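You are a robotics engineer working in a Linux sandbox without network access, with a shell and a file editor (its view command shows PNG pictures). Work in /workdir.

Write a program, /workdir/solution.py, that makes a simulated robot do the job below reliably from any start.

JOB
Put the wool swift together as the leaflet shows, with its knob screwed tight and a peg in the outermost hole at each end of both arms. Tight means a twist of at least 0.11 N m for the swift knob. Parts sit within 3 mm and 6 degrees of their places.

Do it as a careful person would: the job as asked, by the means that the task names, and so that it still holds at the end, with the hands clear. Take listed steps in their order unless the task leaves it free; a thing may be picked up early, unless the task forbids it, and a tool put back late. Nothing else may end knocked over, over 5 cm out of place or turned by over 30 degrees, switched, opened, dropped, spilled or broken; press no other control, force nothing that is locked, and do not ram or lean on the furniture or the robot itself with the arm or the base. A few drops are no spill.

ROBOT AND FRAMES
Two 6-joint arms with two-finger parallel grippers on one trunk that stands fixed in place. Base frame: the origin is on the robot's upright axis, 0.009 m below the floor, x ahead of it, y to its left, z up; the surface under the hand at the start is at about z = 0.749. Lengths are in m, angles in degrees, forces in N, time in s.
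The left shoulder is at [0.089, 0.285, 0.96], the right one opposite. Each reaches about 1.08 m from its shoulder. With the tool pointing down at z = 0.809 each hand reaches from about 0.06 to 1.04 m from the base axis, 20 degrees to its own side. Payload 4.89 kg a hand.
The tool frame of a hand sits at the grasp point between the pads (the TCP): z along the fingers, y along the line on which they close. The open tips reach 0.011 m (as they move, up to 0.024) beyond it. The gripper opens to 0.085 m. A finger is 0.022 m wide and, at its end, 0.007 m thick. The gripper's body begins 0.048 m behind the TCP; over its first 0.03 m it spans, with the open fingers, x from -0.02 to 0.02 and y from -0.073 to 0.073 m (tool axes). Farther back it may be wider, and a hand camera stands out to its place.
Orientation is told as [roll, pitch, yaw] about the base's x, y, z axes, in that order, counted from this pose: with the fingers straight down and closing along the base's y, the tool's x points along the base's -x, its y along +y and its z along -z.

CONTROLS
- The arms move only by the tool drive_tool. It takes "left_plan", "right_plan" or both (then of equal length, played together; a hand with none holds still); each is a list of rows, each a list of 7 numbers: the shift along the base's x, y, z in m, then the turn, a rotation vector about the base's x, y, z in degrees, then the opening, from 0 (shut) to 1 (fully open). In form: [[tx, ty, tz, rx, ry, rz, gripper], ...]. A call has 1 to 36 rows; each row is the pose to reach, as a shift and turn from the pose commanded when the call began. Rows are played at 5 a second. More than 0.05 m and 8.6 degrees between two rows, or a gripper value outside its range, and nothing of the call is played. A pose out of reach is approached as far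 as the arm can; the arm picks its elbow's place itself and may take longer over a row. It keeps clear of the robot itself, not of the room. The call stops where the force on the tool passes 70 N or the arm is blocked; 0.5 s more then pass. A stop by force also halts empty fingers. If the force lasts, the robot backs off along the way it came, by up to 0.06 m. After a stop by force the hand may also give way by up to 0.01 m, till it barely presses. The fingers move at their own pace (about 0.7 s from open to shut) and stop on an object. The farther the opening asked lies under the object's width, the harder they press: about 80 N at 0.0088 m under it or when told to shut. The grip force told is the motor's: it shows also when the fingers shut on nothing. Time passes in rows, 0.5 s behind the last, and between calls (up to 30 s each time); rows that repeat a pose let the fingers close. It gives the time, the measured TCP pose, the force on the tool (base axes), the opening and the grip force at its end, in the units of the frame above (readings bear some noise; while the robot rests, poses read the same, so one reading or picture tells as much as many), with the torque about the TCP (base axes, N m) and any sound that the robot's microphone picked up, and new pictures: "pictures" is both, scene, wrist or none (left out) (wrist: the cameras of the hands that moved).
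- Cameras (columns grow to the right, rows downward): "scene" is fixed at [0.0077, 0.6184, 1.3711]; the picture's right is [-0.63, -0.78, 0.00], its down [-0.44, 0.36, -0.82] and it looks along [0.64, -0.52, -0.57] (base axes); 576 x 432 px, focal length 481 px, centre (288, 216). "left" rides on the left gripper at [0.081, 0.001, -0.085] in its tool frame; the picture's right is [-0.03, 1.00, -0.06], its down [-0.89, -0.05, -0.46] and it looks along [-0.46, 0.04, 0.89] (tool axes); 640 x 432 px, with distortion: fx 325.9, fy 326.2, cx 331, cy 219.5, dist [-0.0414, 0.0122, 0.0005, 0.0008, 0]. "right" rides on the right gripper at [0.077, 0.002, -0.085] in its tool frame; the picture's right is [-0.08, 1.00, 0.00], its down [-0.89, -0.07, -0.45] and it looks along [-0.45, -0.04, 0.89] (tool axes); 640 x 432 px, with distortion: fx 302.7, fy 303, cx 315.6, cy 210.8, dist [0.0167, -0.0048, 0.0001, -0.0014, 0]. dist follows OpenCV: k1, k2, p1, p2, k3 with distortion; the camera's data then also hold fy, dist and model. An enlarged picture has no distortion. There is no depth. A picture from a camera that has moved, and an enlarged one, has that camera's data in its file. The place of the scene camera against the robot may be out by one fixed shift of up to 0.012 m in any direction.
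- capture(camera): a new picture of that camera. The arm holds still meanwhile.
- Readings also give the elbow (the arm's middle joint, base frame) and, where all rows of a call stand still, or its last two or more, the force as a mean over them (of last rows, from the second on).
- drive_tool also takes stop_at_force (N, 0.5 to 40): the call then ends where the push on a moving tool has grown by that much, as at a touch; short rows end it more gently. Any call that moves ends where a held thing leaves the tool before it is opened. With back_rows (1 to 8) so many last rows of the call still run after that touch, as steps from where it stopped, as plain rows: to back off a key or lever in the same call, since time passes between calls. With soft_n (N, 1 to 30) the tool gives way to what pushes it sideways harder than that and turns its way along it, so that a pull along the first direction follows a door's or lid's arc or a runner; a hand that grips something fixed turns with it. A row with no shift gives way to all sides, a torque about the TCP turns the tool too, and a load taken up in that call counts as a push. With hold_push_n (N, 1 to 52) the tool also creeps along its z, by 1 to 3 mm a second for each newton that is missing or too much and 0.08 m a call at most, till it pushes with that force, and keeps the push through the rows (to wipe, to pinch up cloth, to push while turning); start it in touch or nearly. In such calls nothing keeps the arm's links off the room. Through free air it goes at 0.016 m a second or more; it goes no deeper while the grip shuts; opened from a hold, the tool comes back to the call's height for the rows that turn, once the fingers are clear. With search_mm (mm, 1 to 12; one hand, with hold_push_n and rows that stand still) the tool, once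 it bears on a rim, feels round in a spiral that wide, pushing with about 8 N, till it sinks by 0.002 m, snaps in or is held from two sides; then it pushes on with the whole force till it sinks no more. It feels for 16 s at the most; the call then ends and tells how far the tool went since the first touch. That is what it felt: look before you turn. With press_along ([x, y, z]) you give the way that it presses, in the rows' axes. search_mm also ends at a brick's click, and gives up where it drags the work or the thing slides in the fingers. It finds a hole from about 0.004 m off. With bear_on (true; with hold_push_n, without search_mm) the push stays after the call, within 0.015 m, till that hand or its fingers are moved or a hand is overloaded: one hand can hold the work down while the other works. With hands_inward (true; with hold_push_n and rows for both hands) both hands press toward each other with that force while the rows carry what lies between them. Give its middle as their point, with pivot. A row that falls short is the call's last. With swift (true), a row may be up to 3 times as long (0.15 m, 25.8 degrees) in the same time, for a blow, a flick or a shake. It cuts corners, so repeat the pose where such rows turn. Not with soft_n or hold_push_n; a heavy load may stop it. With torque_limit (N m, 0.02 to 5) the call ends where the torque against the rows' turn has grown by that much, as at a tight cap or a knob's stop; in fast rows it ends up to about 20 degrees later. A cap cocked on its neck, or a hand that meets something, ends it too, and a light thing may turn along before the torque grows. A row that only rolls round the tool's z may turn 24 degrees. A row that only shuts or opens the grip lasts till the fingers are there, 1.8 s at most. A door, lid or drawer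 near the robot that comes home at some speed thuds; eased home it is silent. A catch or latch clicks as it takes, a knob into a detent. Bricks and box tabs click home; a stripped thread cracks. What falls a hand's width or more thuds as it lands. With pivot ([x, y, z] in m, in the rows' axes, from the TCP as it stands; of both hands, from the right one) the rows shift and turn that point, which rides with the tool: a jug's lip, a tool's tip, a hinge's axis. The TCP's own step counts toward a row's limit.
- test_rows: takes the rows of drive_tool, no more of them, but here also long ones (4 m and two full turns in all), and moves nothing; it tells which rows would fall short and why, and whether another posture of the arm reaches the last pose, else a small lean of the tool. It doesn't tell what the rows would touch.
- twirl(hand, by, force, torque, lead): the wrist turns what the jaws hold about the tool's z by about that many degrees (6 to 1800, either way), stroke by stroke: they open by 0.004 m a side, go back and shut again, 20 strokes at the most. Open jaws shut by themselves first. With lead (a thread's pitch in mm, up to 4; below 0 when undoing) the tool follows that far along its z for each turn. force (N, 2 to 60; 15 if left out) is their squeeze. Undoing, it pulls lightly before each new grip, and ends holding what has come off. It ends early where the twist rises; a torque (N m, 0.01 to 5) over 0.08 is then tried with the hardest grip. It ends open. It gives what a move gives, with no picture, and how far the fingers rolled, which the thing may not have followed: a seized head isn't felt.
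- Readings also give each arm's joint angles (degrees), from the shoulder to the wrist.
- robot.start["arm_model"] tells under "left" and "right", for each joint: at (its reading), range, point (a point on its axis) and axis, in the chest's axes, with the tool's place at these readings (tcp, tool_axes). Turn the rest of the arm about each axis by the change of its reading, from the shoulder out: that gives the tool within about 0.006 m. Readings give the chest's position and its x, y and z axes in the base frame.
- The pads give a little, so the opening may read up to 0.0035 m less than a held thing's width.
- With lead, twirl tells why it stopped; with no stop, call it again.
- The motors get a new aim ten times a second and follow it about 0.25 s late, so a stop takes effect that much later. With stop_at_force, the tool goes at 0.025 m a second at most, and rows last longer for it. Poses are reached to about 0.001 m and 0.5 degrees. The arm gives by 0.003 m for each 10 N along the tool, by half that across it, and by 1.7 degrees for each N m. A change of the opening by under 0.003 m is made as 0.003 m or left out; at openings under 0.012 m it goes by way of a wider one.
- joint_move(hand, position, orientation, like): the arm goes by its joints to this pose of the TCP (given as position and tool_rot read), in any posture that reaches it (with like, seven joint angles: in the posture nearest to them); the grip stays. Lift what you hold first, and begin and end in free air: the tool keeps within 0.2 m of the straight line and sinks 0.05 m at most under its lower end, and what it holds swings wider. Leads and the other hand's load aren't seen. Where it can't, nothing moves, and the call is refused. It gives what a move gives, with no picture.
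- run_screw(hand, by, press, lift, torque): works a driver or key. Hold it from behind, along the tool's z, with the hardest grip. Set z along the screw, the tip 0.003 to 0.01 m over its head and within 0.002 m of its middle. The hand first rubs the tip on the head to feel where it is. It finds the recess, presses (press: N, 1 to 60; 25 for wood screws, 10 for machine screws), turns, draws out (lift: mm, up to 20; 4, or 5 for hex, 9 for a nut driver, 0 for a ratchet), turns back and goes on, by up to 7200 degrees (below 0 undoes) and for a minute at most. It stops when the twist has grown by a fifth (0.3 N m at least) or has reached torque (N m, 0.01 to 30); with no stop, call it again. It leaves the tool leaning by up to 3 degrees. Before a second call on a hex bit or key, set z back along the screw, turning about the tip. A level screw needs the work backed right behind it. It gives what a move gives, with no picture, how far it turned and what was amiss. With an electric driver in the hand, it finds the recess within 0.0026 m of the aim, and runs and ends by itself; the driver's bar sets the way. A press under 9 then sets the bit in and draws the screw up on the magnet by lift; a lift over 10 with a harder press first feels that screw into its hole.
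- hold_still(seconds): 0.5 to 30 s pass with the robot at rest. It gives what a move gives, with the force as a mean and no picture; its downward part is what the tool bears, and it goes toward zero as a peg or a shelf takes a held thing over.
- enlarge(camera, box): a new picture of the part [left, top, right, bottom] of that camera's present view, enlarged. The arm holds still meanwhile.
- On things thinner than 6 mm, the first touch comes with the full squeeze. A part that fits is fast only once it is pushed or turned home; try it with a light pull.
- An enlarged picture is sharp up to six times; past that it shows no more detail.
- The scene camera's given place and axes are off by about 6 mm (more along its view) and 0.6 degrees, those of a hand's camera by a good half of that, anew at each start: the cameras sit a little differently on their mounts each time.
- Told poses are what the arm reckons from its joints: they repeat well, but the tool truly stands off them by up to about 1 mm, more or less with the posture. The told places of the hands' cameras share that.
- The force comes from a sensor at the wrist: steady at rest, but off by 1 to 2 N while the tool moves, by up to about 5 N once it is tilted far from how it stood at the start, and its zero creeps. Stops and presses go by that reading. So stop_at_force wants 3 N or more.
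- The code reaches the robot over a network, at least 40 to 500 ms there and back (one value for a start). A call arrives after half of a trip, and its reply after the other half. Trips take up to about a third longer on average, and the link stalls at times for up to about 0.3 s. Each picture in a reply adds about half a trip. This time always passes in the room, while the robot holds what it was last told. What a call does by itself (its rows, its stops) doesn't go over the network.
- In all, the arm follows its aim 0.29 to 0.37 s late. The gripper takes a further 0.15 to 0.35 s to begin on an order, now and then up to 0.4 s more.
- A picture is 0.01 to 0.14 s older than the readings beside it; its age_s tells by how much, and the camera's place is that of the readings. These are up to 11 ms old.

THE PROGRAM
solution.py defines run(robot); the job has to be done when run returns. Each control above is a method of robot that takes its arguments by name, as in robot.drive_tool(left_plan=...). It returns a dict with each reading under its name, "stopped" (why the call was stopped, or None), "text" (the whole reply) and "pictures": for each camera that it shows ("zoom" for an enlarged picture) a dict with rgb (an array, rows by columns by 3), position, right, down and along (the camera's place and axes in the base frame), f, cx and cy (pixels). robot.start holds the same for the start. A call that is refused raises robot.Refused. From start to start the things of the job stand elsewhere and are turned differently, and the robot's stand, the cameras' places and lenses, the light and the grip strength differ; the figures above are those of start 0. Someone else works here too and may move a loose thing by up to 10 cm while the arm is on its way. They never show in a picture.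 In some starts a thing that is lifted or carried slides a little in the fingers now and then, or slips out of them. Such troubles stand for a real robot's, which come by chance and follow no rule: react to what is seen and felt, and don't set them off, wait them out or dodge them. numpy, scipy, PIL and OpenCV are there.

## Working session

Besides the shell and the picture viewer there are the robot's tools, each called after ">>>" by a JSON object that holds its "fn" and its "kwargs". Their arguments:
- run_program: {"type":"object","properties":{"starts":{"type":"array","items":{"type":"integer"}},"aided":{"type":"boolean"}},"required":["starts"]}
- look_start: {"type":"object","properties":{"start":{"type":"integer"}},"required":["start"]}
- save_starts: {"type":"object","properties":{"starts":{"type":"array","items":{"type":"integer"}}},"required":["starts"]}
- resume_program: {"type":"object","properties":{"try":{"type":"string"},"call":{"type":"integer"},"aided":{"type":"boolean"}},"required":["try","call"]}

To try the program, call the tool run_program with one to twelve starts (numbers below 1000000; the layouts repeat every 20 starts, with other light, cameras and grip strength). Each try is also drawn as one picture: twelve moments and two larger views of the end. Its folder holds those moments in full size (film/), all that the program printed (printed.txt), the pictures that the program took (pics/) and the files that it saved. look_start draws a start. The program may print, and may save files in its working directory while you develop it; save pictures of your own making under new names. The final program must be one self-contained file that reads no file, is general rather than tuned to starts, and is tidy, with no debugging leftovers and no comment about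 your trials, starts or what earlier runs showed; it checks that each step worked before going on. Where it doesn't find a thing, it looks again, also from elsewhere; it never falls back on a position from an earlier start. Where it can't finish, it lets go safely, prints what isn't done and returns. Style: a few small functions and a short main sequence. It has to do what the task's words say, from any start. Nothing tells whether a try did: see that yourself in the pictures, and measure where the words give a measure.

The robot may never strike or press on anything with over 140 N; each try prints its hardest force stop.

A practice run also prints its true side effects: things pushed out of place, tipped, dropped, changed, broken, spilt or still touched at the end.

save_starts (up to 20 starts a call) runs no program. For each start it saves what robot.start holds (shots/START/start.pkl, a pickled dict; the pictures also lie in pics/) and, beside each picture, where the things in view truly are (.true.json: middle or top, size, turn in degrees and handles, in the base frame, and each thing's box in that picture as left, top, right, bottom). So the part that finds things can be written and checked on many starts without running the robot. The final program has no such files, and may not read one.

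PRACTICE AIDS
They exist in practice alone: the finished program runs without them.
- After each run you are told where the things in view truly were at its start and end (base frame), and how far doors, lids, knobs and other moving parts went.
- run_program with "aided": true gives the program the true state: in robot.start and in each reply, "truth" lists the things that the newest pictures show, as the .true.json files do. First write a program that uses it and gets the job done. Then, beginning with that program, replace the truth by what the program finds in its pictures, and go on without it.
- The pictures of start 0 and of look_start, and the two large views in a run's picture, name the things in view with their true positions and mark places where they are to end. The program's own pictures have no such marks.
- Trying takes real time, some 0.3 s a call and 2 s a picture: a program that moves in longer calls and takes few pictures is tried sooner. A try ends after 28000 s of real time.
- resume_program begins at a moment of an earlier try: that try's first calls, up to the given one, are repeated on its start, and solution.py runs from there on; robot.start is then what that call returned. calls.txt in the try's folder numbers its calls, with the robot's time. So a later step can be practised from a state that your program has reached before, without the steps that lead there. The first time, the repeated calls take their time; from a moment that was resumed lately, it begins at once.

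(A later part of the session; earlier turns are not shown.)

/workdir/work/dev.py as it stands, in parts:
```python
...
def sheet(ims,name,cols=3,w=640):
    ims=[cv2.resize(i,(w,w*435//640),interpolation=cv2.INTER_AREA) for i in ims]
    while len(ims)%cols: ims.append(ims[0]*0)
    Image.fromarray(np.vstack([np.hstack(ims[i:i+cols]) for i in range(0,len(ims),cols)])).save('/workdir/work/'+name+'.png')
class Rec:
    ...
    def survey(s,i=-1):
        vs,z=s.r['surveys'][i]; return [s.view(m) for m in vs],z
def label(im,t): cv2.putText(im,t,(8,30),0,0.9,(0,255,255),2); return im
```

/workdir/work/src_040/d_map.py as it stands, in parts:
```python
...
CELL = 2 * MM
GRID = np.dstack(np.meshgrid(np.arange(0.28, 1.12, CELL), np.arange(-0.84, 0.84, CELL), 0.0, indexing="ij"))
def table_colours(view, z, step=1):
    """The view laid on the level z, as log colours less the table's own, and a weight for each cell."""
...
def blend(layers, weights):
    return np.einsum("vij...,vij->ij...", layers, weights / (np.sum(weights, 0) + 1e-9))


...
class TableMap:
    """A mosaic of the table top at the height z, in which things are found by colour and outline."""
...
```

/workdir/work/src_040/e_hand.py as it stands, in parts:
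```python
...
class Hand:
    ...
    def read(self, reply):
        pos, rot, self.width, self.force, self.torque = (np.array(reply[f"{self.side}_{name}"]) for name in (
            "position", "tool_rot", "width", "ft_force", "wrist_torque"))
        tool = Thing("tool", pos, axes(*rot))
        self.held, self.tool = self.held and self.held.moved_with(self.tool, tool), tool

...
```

View /workdir/work/o.png

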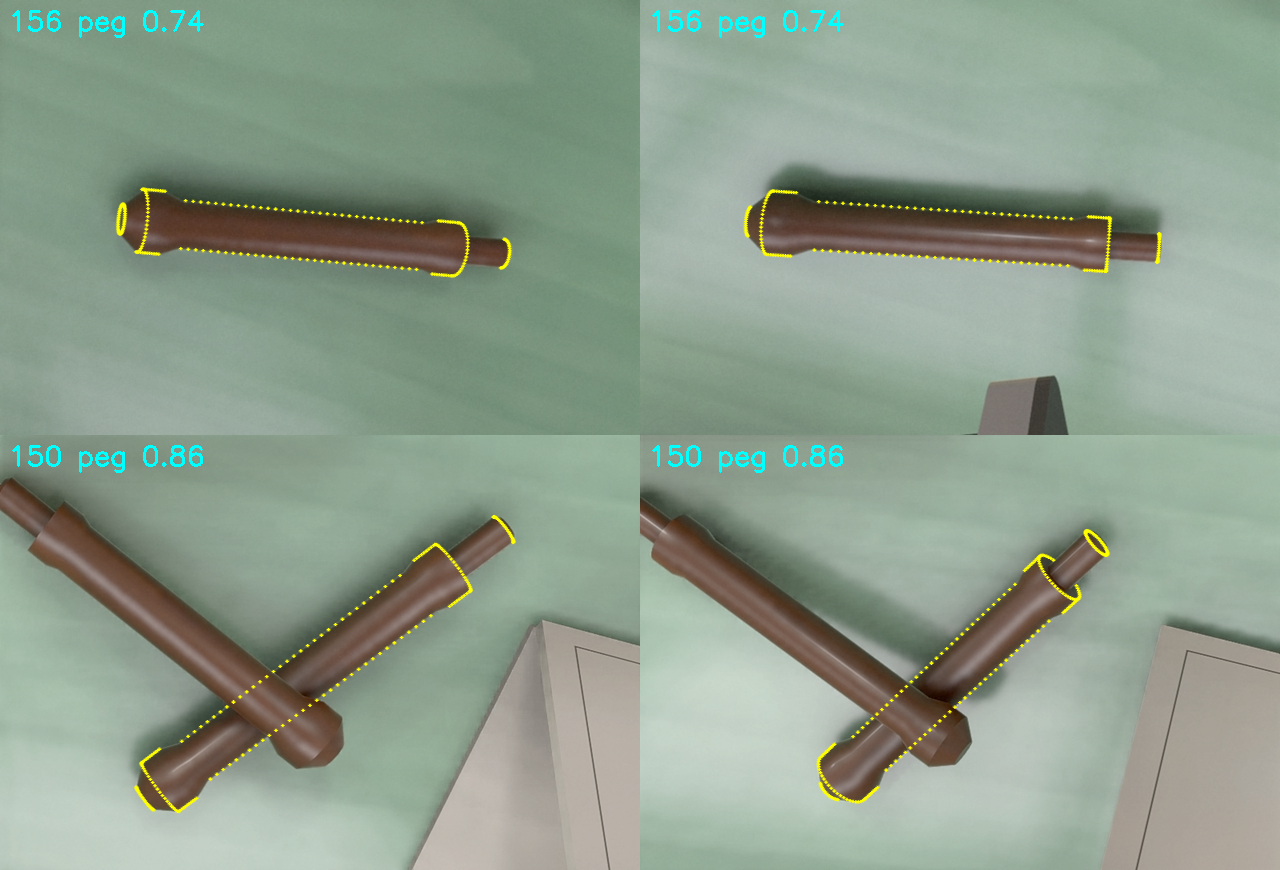

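```bash
cd /workdir && for s in 5036 5014 5013 5020; do echo "--- $s"; n=$(grep -n "TROUBLE in locate no peg" runs/040_start$s/log.txt | head -1 | cut -d: -f1); m=$(head -$n runs/040_start$s/log.txt | grep -n "== set_peg" | tail -1 | cut -d: -f1); sed -n "${m},${n}p" runs/040_start$s/log.txt | grep "FIT\|MAP\|TRUTH swift peg" | cut -c1-130; done
```

```text
--- 5036
  MAP fallen peg [ 0.655 -0.39   0.763] yaw -0 score 0.99
  FIT 197 peg n=2 q=0.23 [ 0.6137 -0.3925  0.7706] d [ -2.2  -2.7 -13.2] r [ 4.2  0.4 -0. ] yaw -0.3 s 1.000
  FIT 198 peg n=2 q=0.27 [ 0.712  -0.3784  0.7698] d [ -6.3 -11.9   1.9] r [ 7.3  6.6 -0. ] yaw -179.0 s 1.000
  FIT 199 peg n=2 q=0.23 [ 0.6129 -0.3884  0.7518] d [ -4.2   1.4 -12.9] r [ 2.   2.2 -0. ] yaw 0.2 s 1.000
  FIT 200 peg n=2 q=0.29 [ 0.7146 -0.3863  0.7465] d [-9.5 -4.   4.6] r [ 0.3 -1.8 -0. ] yaw -0.1 s 1.000
  FIT 201 peg n=2 q=0.18 [ 0.6088 -0.3881  0.7494] d [-7.8  1.7 -6. ] r [ 1.6 12.   0. ] yaw 97.9 s 1.000
  FIT 202 peg n=2 q=0.31 [ 0.7142 -0.3863  0.746 ] d [-8.5 -4.1  7.3] r [0.7 7.4 0. ] yaw -1.0 s 1.000
  FIT 203 peg n=2 q=0.31 [ 0.7142 -0.3862  0.7458] d [-0.2 -0.1  0. ] r [-0.1  1.3  0. ] yaw -1.6 s 1.000
  MAP fallen peg [ 0.912 -0.189  0.763] yaw 93 score 0.69
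  FIT 204 peg n=2 q=0.24 [ 0.9122 -0.2521  0.7833] d [ 5.6  2.8 10.7] r [-5.4  0.9 -0. ] yaw 92.4 s 1.000
  FIT 205 peg n=2 q=0.34 [ 0.917  -0.1451  0.7696] d [ -3.7   7.1 -11.2] r [-8.5 -3.8 -0. ] yaw -85.5 s 1.000
  FIT 206 peg n=2 q=0.28 [ 0.9043 -0.2547  0.7587] d [ 2.7 10.8 10.3] r [-10.4  -3.    0.1] yaw -93.7 s 1.000
  FIT 207 peg n=2 q=0.36 [ 0.9179 -0.1451  0.7638] d [  7.8   7.9 -11.4] r [-9.9  0.5 -0.1] yaw -98.0 s 1.000
  FIT 208 peg n=2 q=0.23 [ 0.9077 -0.2537  0.7518] d [-1.7  7.3 11.3] r [-7.9  4.7 -0. ] yaw -84.8 s 1.000
  FIT 209 peg n=2 q=0.36 [ 0.9206 -0.1413  0.755 ] d [-2.1 10.8 -6.3] r [-11.5   5.3  -0. ] yaw 97.3 s 1.000
  FIT 210 peg n=2 q=0.37 [ 0.918  -0.1452  0.764 ] d [ 0.2  0.1 -0.1] r [-0.   0.2  0. ] yaw -97.7 s 1.000
--- 5014
  MAP fallen peg [0.9738 0.2522 0.7452] yaw 112 score 0.88
  FIT 206 peg n=2 q=0.00 [0.9941 0.2114 0.756 ] d [ 0.1 -3.6 -5.4] r [-15.7  -6.2  -0.2] yaw 118.2 s 0.942
  FIT 207 peg n=2 q=0.11 [0.9437 0.2951 0.754 ] d [ -3.1 -11.8  -0.2] r [-6.5  2.1 -0. ] yaw -68.5 s 0.942
  FIT 208 peg n=2 q=0.01 [0.9992 0.2102 0.7453] d [ 6.6 -7.9 -3.3] r [-10.7  -6.4  -0. ] yaw -73.1 s 0.942
  FIT 209 peg n=2 q=0.12 [0.9482 0.2977 0.7323] d [-6.4 -6.6  0.1] r [-8.2  4.3  0. ] yaw -71.8 s 0.942
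  FIT 210 peg n=2 q=0.02 [1.0014 0.2133 0.7429] d [  3.4 -11.   -5.1] r [-3.3 -3.5 -0. ] yaw -68.3 s 0.942
  FIT 211 peg n=2 q=0.11 [0.9421 0.3053 0.7329] d [-3.2 -9.5 11.4] r [-10.   -3.8   0. ] yaw 110.8 s 0.942
  FIT 212 peg n=2 q=0.12 [0.9483 0.2977 0.7323] d [ 0.1  0.1 -0. ] r [-0.7 -0.2  0. ] yaw -71.6 s 0.942
  MAP fallen peg [0.9678 0.1142 0.7452] yaw 28 score 0.72
  FIT 213 peg n=2 q=0.34 [0.9209 0.0765 0.7548] d [ -3.9 -10.9   7.8] r [-8.5 10.1  0. ] yaw 26.4 s 0.942
  FIT 214 peg n=2 q=0.25 [1.0129 0.1242 0.7568] d [ 1.  12.7 -6.1] r [ 2.1  1.5 -0. ] yaw -151.5 s 0.942
  FIT 215 peg n=2 q=0.19 [0.9261 0.0927 0.7366] d [-2.   0.9 -4.9] r [-5.3 -4.4  0. ] yaw -154.7 s 0.942
  FIT 216 peg n=2 q=0.15 [1.0208 0.1341 0.7434] d [4.8 7.8 4.4] r [-3.5  8.1  0. ] yaw -153.2 s 0.942
  FIT 217 peg n=2 q=0.24 [0.9228 0.0929 0.7371] d [-1.6  2.6 -0.7] r [-6.6 -5.2  0. ] yaw -152.8 s 0.942
  FIT 218 peg n=2 q=0.15 [1.0074 0.1358 0.7344] d [-5.1 -0.1 -4.6] r [ 9.1  0.2 -0. ] yaw 28.4 s 0.942
  FIT 219 peg n=2 q=0.33 [0.9209 0.0765 0.7549] d [ 0. -0.  0.] r [-0.4 -0.1 -0. ] yaw 26.5 s 0.942
--- 5013
  MAP fallen peg [ 0.8279 -0.1669  0.7464] yaw 88 score 1.10
  FIT 183 peg n=2 q=0.18 [ 0.8209 -0.2198  0.7578] d [-1.1  4.8  0.7] r [-0.2 -3.4 -0. ] yaw 87.6 s 0.971
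  FIT 184 peg n=2 q=0.20 [ 0.8212 -0.1253  0.7581] d [  1.7  -8.4 -10.8] r [ 3.6 -6.   0.1] yaw -93.6 s 0.971
  FIT 185 peg n=2 q=0.15 [ 0.8259 -0.2163  0.7444] d [ 4.8 -0.1 -3.9] r [ 5.2 -5.8 -0. ] yaw -89.8 s 0.971
  FIT 186 peg n=2 q=0.25 [ 0.8259 -0.1126  0.7456] d [ 5.9 -4.3  0.8] r [ 0.2 -3.1 -0. ] yaw 87.7 s 0.971
  FIT 187 peg n=2 q=0.22 [ 0.8263 -0.221   0.7433] d [ 4.1 -0.7  1.1] r [ 6.1  3.4 -0. ] yaw -93.3 s 0.971
  FIT 188 peg n=2 q=0.25 [ 0.8278 -0.1132  0.7407] d [ 1.5 -2.3  1.1] r [-0.9  6.2  0. ] yaw 88.1 s 0.971
  FIT 189 peg n=2 q=0.26 [ 0.826  -0.1126  0.7456] d [ 0.   0.  -0.1] r [0.  0.1 0. ] yaw 87.7 s 0.971
  MAP fallen peg [0.9829 0.1787 0.7464] yaw 111 score 0.72
  FIT 190 peg n=2 q=0.06 [1.0048 0.1385 0.754 ] d [-3.1 -5.8 -7.7] r [-9.4  1.4  0.1] yaw 111.2 s 0.971
  FIT 191 peg n=2 q=0.33 [0.9636 0.2202 0.7697] d [12.2 -2.9 -4.1] r [-1.5 -5.2  0. ] yaw -68.1 s 0.971
  FIT 192 peg n=2 q=0.18 [1.01   0.1394 0.7396] d [  0.  -10.9  -6.9] r [-6.9  4.3 -0. ] yaw 107.5 s 0.971
  FIT 193 peg n=2 q=0.08 [0.9717 0.2262 0.7454] d [ 5.8  6.8 -5.1] r [-2.9 -5.   0. ] yaw 109.7 s 0.971
  FIT 194 peg n=2 q=0.22 [1.0041 0.1219 0.7428] d [5.  0.8 7.5] r [-0.6  0.2 -0. ] yaw -68.7 s 0.971
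  FIT 195 peg n=2 q=0.23 [0.9692 0.2197 0.7534] d [ 11.8   2.1 -11.8] r [-7.4 -1.1 -0. ] yaw 111.1 s 0.971
  FIT 196 peg n=2 q=0.32 [0.9636 0.2202 0.7698] d [ 0.1 -0.   0. ] r [ 0.   0.1 -0. ] yaw -68.1 s 0.971
--- 5020
  MAP fallen peg [0.9564 0.4031 0.7636] yaw 118 score 0.88
  FIT 166 peg n=2 q=0.06 [0.9816 0.3488 0.7793] d [1.8 3.  8. ] r [-6.6 -4.1  0. ] yaw 119.7 s 0.973
  FIT 167 peg n=2 q=0.12 [0.9262 0.442  0.7751] d [ 0.1 -8.7 -3.9] r [-7.3  3.1  0. ] yaw -62.9 s 0.973
  FIT 168 peg n=2 q=0.15 [0.9778 0.3507 0.7529] d [-3.9  5.4  2.9] r [ 0.4 -3.5 -0. ] yaw -62.1 s 0.973
  FIT 169 peg n=2 q=0.12 [0.929  0.4487 0.7571] d [ 0.3 -3.1 -0.4] r [-2.1 -1.6 -0. ] yaw 116.7 s 0.973
  FIT 170 peg n=2 q=0.14 [0.9745 0.3505 0.7525] d [-3.5  8.5  3.4] r [ -3.6 -10.6   0. ] yaw -63.2 s 0.973
  FIT 171 peg n=2 q=0.12 [0.9286 0.4549 0.7551] d [-0.1 -0.6  6.6] r [-6.2  0.7  0. ] yaw 117.7 s 0.973
  FIT 172 peg n=2 q=0.17 [0.9777 0.3507 0.7528] d [-0.2  0.2 -0. ] r [-0.1 -0.1  0. ] yaw -62.1 s 0.973
  MAP fallen peg [0.8636 0.2089 0.7636] yaw 114 score 0.82
  FIT 173 peg n=2 q=0.10 [0.8827 0.1712 0.7784] d [ 4.6 -2.4 -9.4] r [ 1.5 -9.2  0. ] yaw 111.4 s 0.973
  FIT 174 peg n=2 q=0.24 [0.8426 0.2579 0.7846] d [8.3 0.4 2.8] r [ -3.3 -12.8  -0. ] yaw 89.9 s 0.973
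  FIT 175 peg n=2 q=0.22 [0.883  0.1669 0.756 ] d [-0.8 -0.9 -7.3] r [ 1.5 -1.9 -0. ] yaw -65.5 s 0.973
  FIT 176 peg n=2 q=0.28 [0.8459 0.2518 0.7498] d [-7.   0.9 -7.2] r [-2.7 -1.  -0. ] yaw 113.2 s 0.973
  FIT 177 peg n=2 q=0.25 [0.8845 0.1593 0.7641] d [ 7.6  0.7 -0.1] r [ 1.6 -4.4 -0. ] yaw -66.2 s 0.973
  FIT 178 peg n=2 q=0.26 [0.8402 0.2531 0.7604] d [ 3.2 -3.8 -3.2] r [ 0.2 -0.8 -0. ] yaw 113.6 s 0.973
  FIT 179 peg n=2 q=0.32 [0.8459 0.2515 0.7501] d [ 0.3 -0.1 -0.2] r [ 0.1  0.2 -0. ] yaw 113.8 s 0.973
```

```bash
cd /workdir && for s in 5036 5014 5013 5020; do echo "--- $s"; n=$(grep -n "TROUBLE in set_peg the peg slipped" runs/040_start$s/log.txt | head -1 | cut -d: -f1); sed -n "$((n-8)),$((n+6))p" runs/040_start$s/log.txt | grep "TRUTH" | cut -c1-130;  sed -n "$n,\$p" runs/040_start$s/log.txt | grep "FIT .* peg n=2" | head -2; done; python - <<'E'
exec(open('/workdir/work/dev.py').read())
ims=[]
for s in (5036,5014,5013,5020):
    f=sorted(glob.glob('/workdir/runs/040_start%d/film/*'%s))
    print([os.path.basename(x) for x in f][-4:])
    ims.append(label(np.array(Image.open(f[-1]).convert('RGB')).copy(),str(s)))
sheet(ims,'o',2,800)
E
```

```text
--- 5036
      TRUTH swift peg [0.734, -0.392, 0.918] 24.0 0 [0.863, 0.973]
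      TRUTH swift peg [0.673, -0.391, 0.767] 71.0 74 [0.74, 0.794]
  FIT 121 peg n=2 q=0.11 [ 0.7357 -0.3949  0.8663] d [-6.3  4.   0.3] r [0. 0. 0.] yaw 113.4 s 1.000
  FIT 122 peg n=2 q=0.91 [ 0.7301 -0.4417  0.8658] d [-3.8  2.7 -0.2] r [0. 0. 0.] yaw 113.4 s 1.000
--- 5014
      TRUTH swift peg [0.741, -0.17, 0.88] 109.0 1 [0.828, 0.931]
      TRUTH swift peg [0.826, -0.139, 0.775] 90.0 77 [0.754, 0.797]
      TRUTH swift peg [0.792, -0.192, 0.794] 151.0 42 [0.748, 0.84]
      TRUTH swift peg [0.784, -0.24, 0.794] -171.0 41 [0.749, 0.839]
      TRUTH swift peg [0.761, -0.288, 0.798] -114.0 22 [0.746, 0.849]
      TRUTH swift peg block [0.754, -0.214, 0.752] -99.0 29 [0.731, 0.773]
      TRUTH swift peg [0.808, -0.151, 0.752] 85.0 106 [0.728, 0.775]
      TRUTH swift peg [0.748, -0.189, 0.791] 156.0 0 [0.739, 0.842]
      TRUTH swift peg [0.741, -0.236, 0.791] 179.0 0 [0.739, 0.842]
      TRUTH swift peg [0.734, -0.283, 0.791] -116.0 0 [0.739, 0.842]
      TRUTH swift peg block [0.745, -0.212, 0.742] -99.0 0 [0.731, 0.753]
  FIT 86 peg n=2 q=0.11 [ 0.7531 -0.1439  0.842 ] d [ 3.2 -2.3 -0.2] r [0. 0. 0.] yaw 112.0 s 0.942
  FIT 87 peg n=2 q=0.92 [ 0.7487 -0.1898  0.8429] d [ 3.1 -4.5  0.7] r [0. 0. 0.] yaw 112.0 s 0.942
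--- 5013
      TRUTH swift peg [0.805, -0.049, 0.863] -46.0 1 [0.81, 0.917]
      TRUTH swift peg [0.816, -0.059, 0.798] 46.0 19 [0.745, 0.851]
      TRUTH swift peg [0.805, -0.096, 0.793] 100.0 0 [0.74, 0.846]
      TRUTH swift peg [0.804, -0.145, 0.793] -41.0 0 [0.74, 0.846]
      TRUTH swift peg [0.804, -0.194, 0.793] 147.0 0 [0.74, 0.846]
      TRUTH swift peg block [0.805, -0.121, 0.743] -90.0 0 [0.732, 0.754]
  FIT 101 peg n=2 q=0.17 [ 0.8053 -0.0502  0.8462] d [-3.9 -1.5 -0.2] r [0. 0. 0.] yaw 116.7 s 0.971
  FIT 102 peg n=2 q=0.96 [ 0.8051 -0.096   0.8467] d [-2.7 -5.   0.2] r [0. 0. 0.] yaw 116.7 s 0.971
--- 5020
      TRUTH swift peg [0.741, -0.116, 0.91] 171.0 0 [0.857, 0.964]
      TRUTH swift peg [0.755, -0.108, 0.817] 160.0 18 [0.762, 0.871]
  FIT 88 peg n=2 q=0.17 [ 0.7446 -0.113   0.8636] d [-4.8 -3.5 -0.3] r [0. 0. 0.] yaw 146.0 s 0.973
  FIT 89 peg n=2 q=0.95 [ 0.7643 -0.1588  0.8633] d [-4.6 -0.9 -0.5] r [0. 0. 0.] yaw 146.0 s 0.973
['08_1113s.png', '09_1302s.png', '10_1603s.png', '11_1881s.png']
['08_1038s.png', '09_1284s.png', '10_1503s.png', '11_1801s.png']
['08_1109s.png', '09_1369s.png', '10_1605s.png', '11_1927s.png']
['08_1145s.png', '09_1413s.png', '10_1739s.png', '11_2097s.png']
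```

View /workdir/work/o.png

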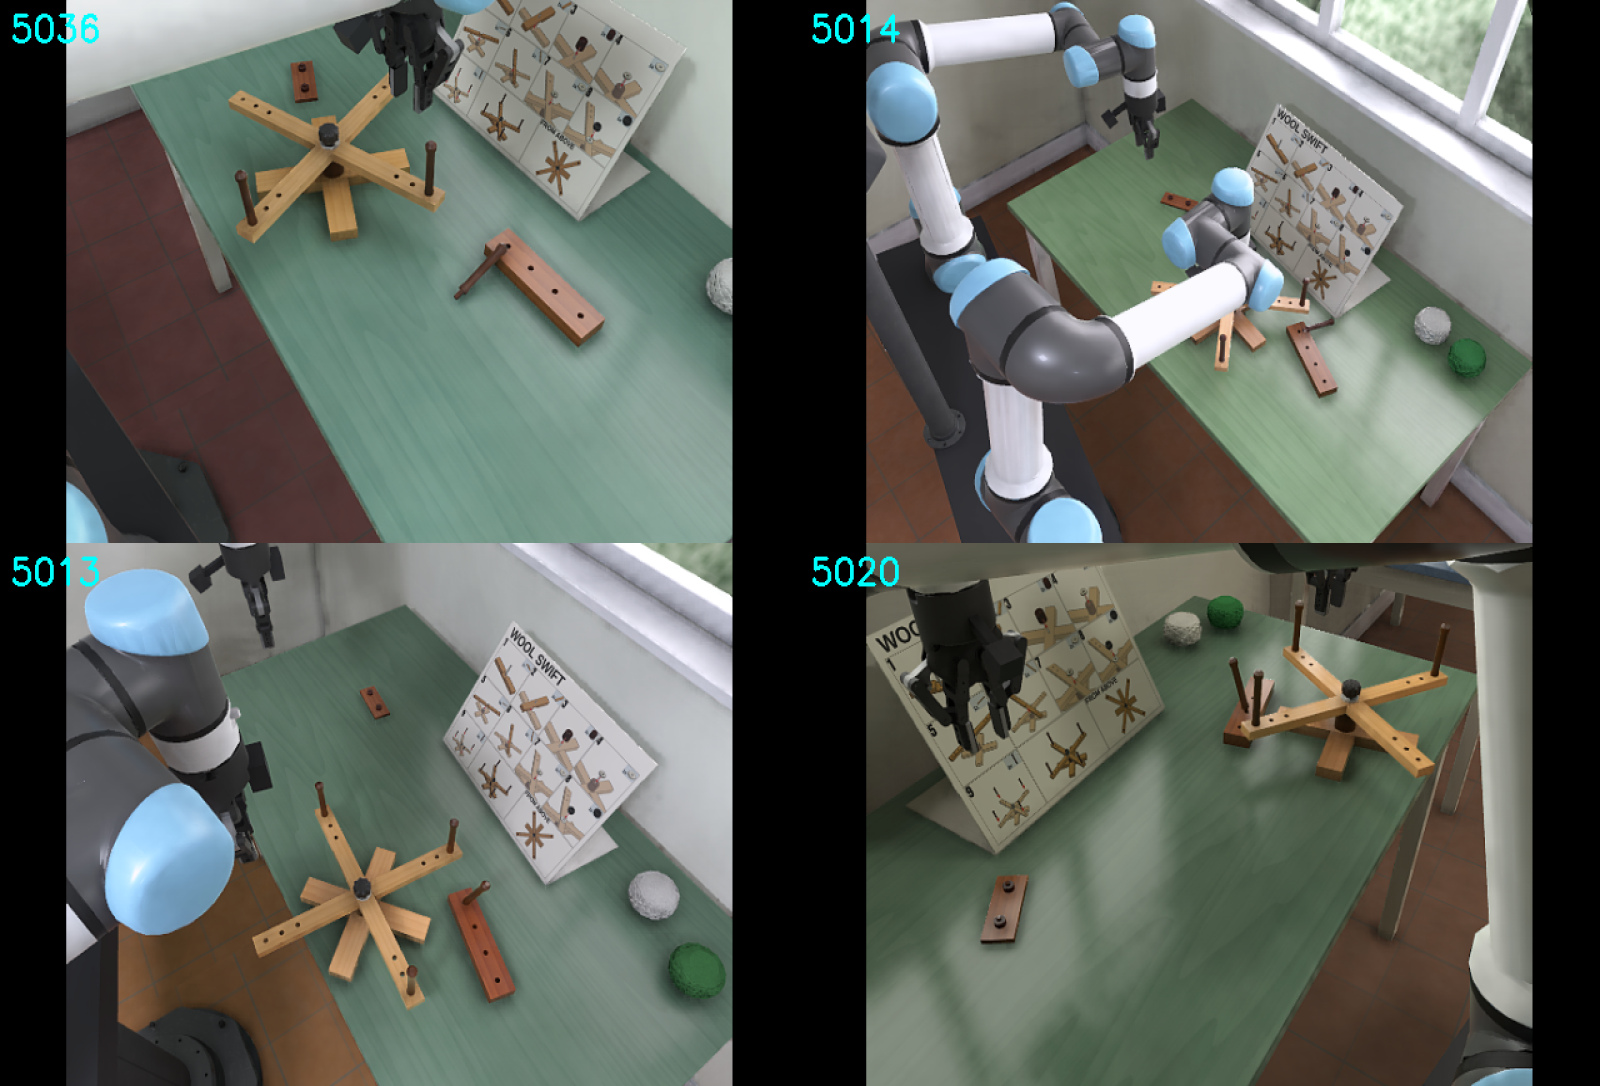

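```bash
cd /workdir && for f in runs/0{22,33,36,37,38,39,40}_*/log.txt; do awk -v f=$f '/== fetch|== take_fallen/{k=$3" "$4; c=$NF} /^ *[0-9]+ +[0-9.]+ [lr] n=/{ if ($0 ~ /left the tool/) {match($0,/row [0-9]+/); r=substr($0,RSTART,RLENGTH); match($0,/\[[^]]*\]/); p=substr($0,RSTART,RLENGTH); print substr(f,6,14), k, "fetch+" ($1-c), $4, r, prev, "->", p}; match($0,/\[[^]]*\]/); prev=substr($0,RSTART,RLENGTH) }' $f; done 2>/dev/null
```

```text
022_start46/lo lower arm fetch+6 n=7 row 5 [0.6172 0.4202 0.7698] -> [0.6173 0.4205 0.8694]
022_start46/lo spacer spacer fetch+25 n=28 row 20 [0.6167 0.0232 0.8741] -> [0.6168 0.0227 0.8224]
033_start5067/ spacer spacer fetch+6 n=7 row 5 [ 0.7364 -0.1786  0.7783] -> [ 0.7358 -0.1788  0.8831]
033_start5099/ upper arm fetch+6 n=7 row 7 [0.5436 0.181  0.7691] -> [0.5433 0.1807 0.9013]
036_start46/lo spacer spacer fetch+6 n=7 row 7 [0.8013 0.1714 0.7797] -> [0.801  0.1718 0.928 ]
036_start5001/ spindle foot fetch+8 n=9 row 6 [0.7209 0.137  0.7736] -> [0.7211 0.1371 0.9002]
036_start5001/ washer washer fetch+7 n=20 row 7 [0.7013 0.438  0.9245] -> [0.6747 0.197  0.9241]
036_start5002/ lower arm fetch+6 n=9 row 9 [0.6892 0.2219 0.7737] -> [0.6891 0.2217 0.9575]
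036_start5002/ upper arm fetch+6 n=9 row 7 [0.6295 0.2902 0.7734] -> [0.6292 0.29   0.9121]
036_start5002/ upper arm fetch+6 n=9 row 6 [0.6276 0.289  0.7739] -> [0.627  0.2893 0.9056]
036_start5058/ washer washer fetch+7 n=17 row 5 [0.8428 0.4326 0.9253] -> [0.773  0.266  0.9256]
039_start5001/ spacer spacer fetch+6 n=6 row 6 [ 0.6346 -0.1699  0.7821] -> [ 0.6356 -0.1709  0.8892]
040_start5001/ washer washer fetch+7 n=21 row 6 [0.7224 0.4975 0.9239] -> [0.6874 0.2893 0.9238]
040_start5012/ washer washer fetch+7 n=14 row 11 [0.7661 0.1343 0.9044] -> [ 0.6018 -0.1942  0.9042]
040_start5012/ washer washer fetch+6 n=6 row 6 [0.761  0.1913 0.7803] -> [0.7603 0.1917 0.9031]
040_start5013/ cross foot fetch+6 n=8 row 5 [ 0.6241 -0.0276  0.7597] -> [ 0.6234 -0.0282  0.8555]
040_start5015/ cross foot fetch+6 n=9 row 4 [ 0.3878 -0.5117  0.7749] -> [ 0.3879 -0.5118  0.8581]
040_start5015/ peg peg fetch+7 n=20 row 19 [ 0.5676 -0.4816  1.1281] -> [ 0.8476 -0.224   1.128 ]
040_start5019/ cross foot fetch+6 n=8 row 8 [ 0.6142 -0.3178  0.7696] -> [ 0.6141 -0.3175  0.9318]
040_start5058/ spindle foot fetch+8 n=9 row 6 [0.8039 0.127  0.7741] -> [0.8038 0.1271 0.8992]
040_start5058/ right peg fetch+6 n=13 row 5 [ 0.5332 -0.5334  0.775 ] -> [ 0.5328 -0.5335  0.8738]
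```

```bash
cd /workdir && cat work/map.py | head -30; grep "MAP fallen" runs/040_start5014/log.txt | head; python - <<'E'
exec(open('/workdir/work/dev.py').read())
R=Rec('040_start5014'); print([round(z,3) for _,z in R.r['surveys']])
ims=[]
idx=[i for i,(_,z) in enumerate(R.r['surveys']) if z<0.76]
for i in idx[2:4]:
    vs,z=R.survey(i)
    colours, weights = map(np.array, zip(*(table_colours(view, z + 0.015) for view in vs)))
    m=blend(colours,weights); T=TableMap(vs,z)
    c=np.rint((np.array([0.79,-0.15])-GRID[0,0,:2])/CELL).astype(int); sl=(slice(c[0]-55,c[0]+55),slice(c[1]-80,c[1]+80))
    ims.append(np.clip(np.exp(m[sl])*110,0,255).astype(np.uint8))
    ims.append((np.dstack([T.layers['wood'],T.layers['brown'],T.layers['white']])[sl]*255).astype(np.uint8))
sheet(ims,'o',2,640)
E
```

```text
exec(open('/workdir/work/dev.py').read())
def mosaic(views,z):
    c,w=map(np.array,zip(*(table_colours(v,z+0.015) for v in views)))
    return np.clip(np.exp(blend(c,w))*np.array([70,110,90]),0,255).astype(np.uint8)
def draw(im,t,col=(255,0,255),k=2):
    c=t.placed(np.array([(-1,-1,0),(1,-1,0),(1,1,0),(-1,1,0)])*t.size/2)
    cv2.polylines(im,[np.rint(((c-GRID[0,0])/CELL+0.5)[:,1::-1]*k).astype(np.int32)],True,col,1)
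if __name__=='__main__':
    r=Rec(sys.argv[1]); ims=[]
    for i in map(int,sys.argv[2:]):
        views,z=r.survey(i); ims.append(cv2.resize(mosaic(views,z),None,fx=1.5,fy=1.5)[::-1,::-1])
    Image.fromarray(np.vstack(ims)).save('/workdir/work/o.png')
  MAP fallen peg [0.9738 0.2522 0.7452] yaw 112 score 0.88
  MAP fallen peg [0.9678 0.1142 0.7452] yaw 28 score 0.72
  MAP fallen peg [0.9731 0.2813 0.7452] yaw 113 score 0.94
  MAP fallen peg [0.9862 0.1518 0.7452] yaw 36 score 0.77
  MAP fallen peg [0.9749 0.2587 0.7452] yaw 112 score 0.90
  MAP fallen peg [0.9688 0.1205 0.7452] yaw 31 score 0.75
  MAP fallen peg [0.9724 0.2751 0.7452] yaw 112 score 0.92
  MAP fallen peg [0.9864 0.1457 0.7452] yaw 35 score 0.76
  MAP fallen peg [0.9651 0.2653 0.7452] yaw 111 score 0.85
  MAP fallen peg [0.8658 0.1003 0.7452] yaw 109 score 0.70
[np.float64(0.734), np.float64(0.731), np.float64(0.731), np.float64(0.787), np.float64(0.731), np.float64(0.787), np.float64(0.731), np.float64(0.787), np.float64(0.731), np.float64(0.787), np.float64(0.731), np.float64(0.787), np.float64(0.731), np.float64(0.787), np.float64(0.731), np.float64(0.787)]
```

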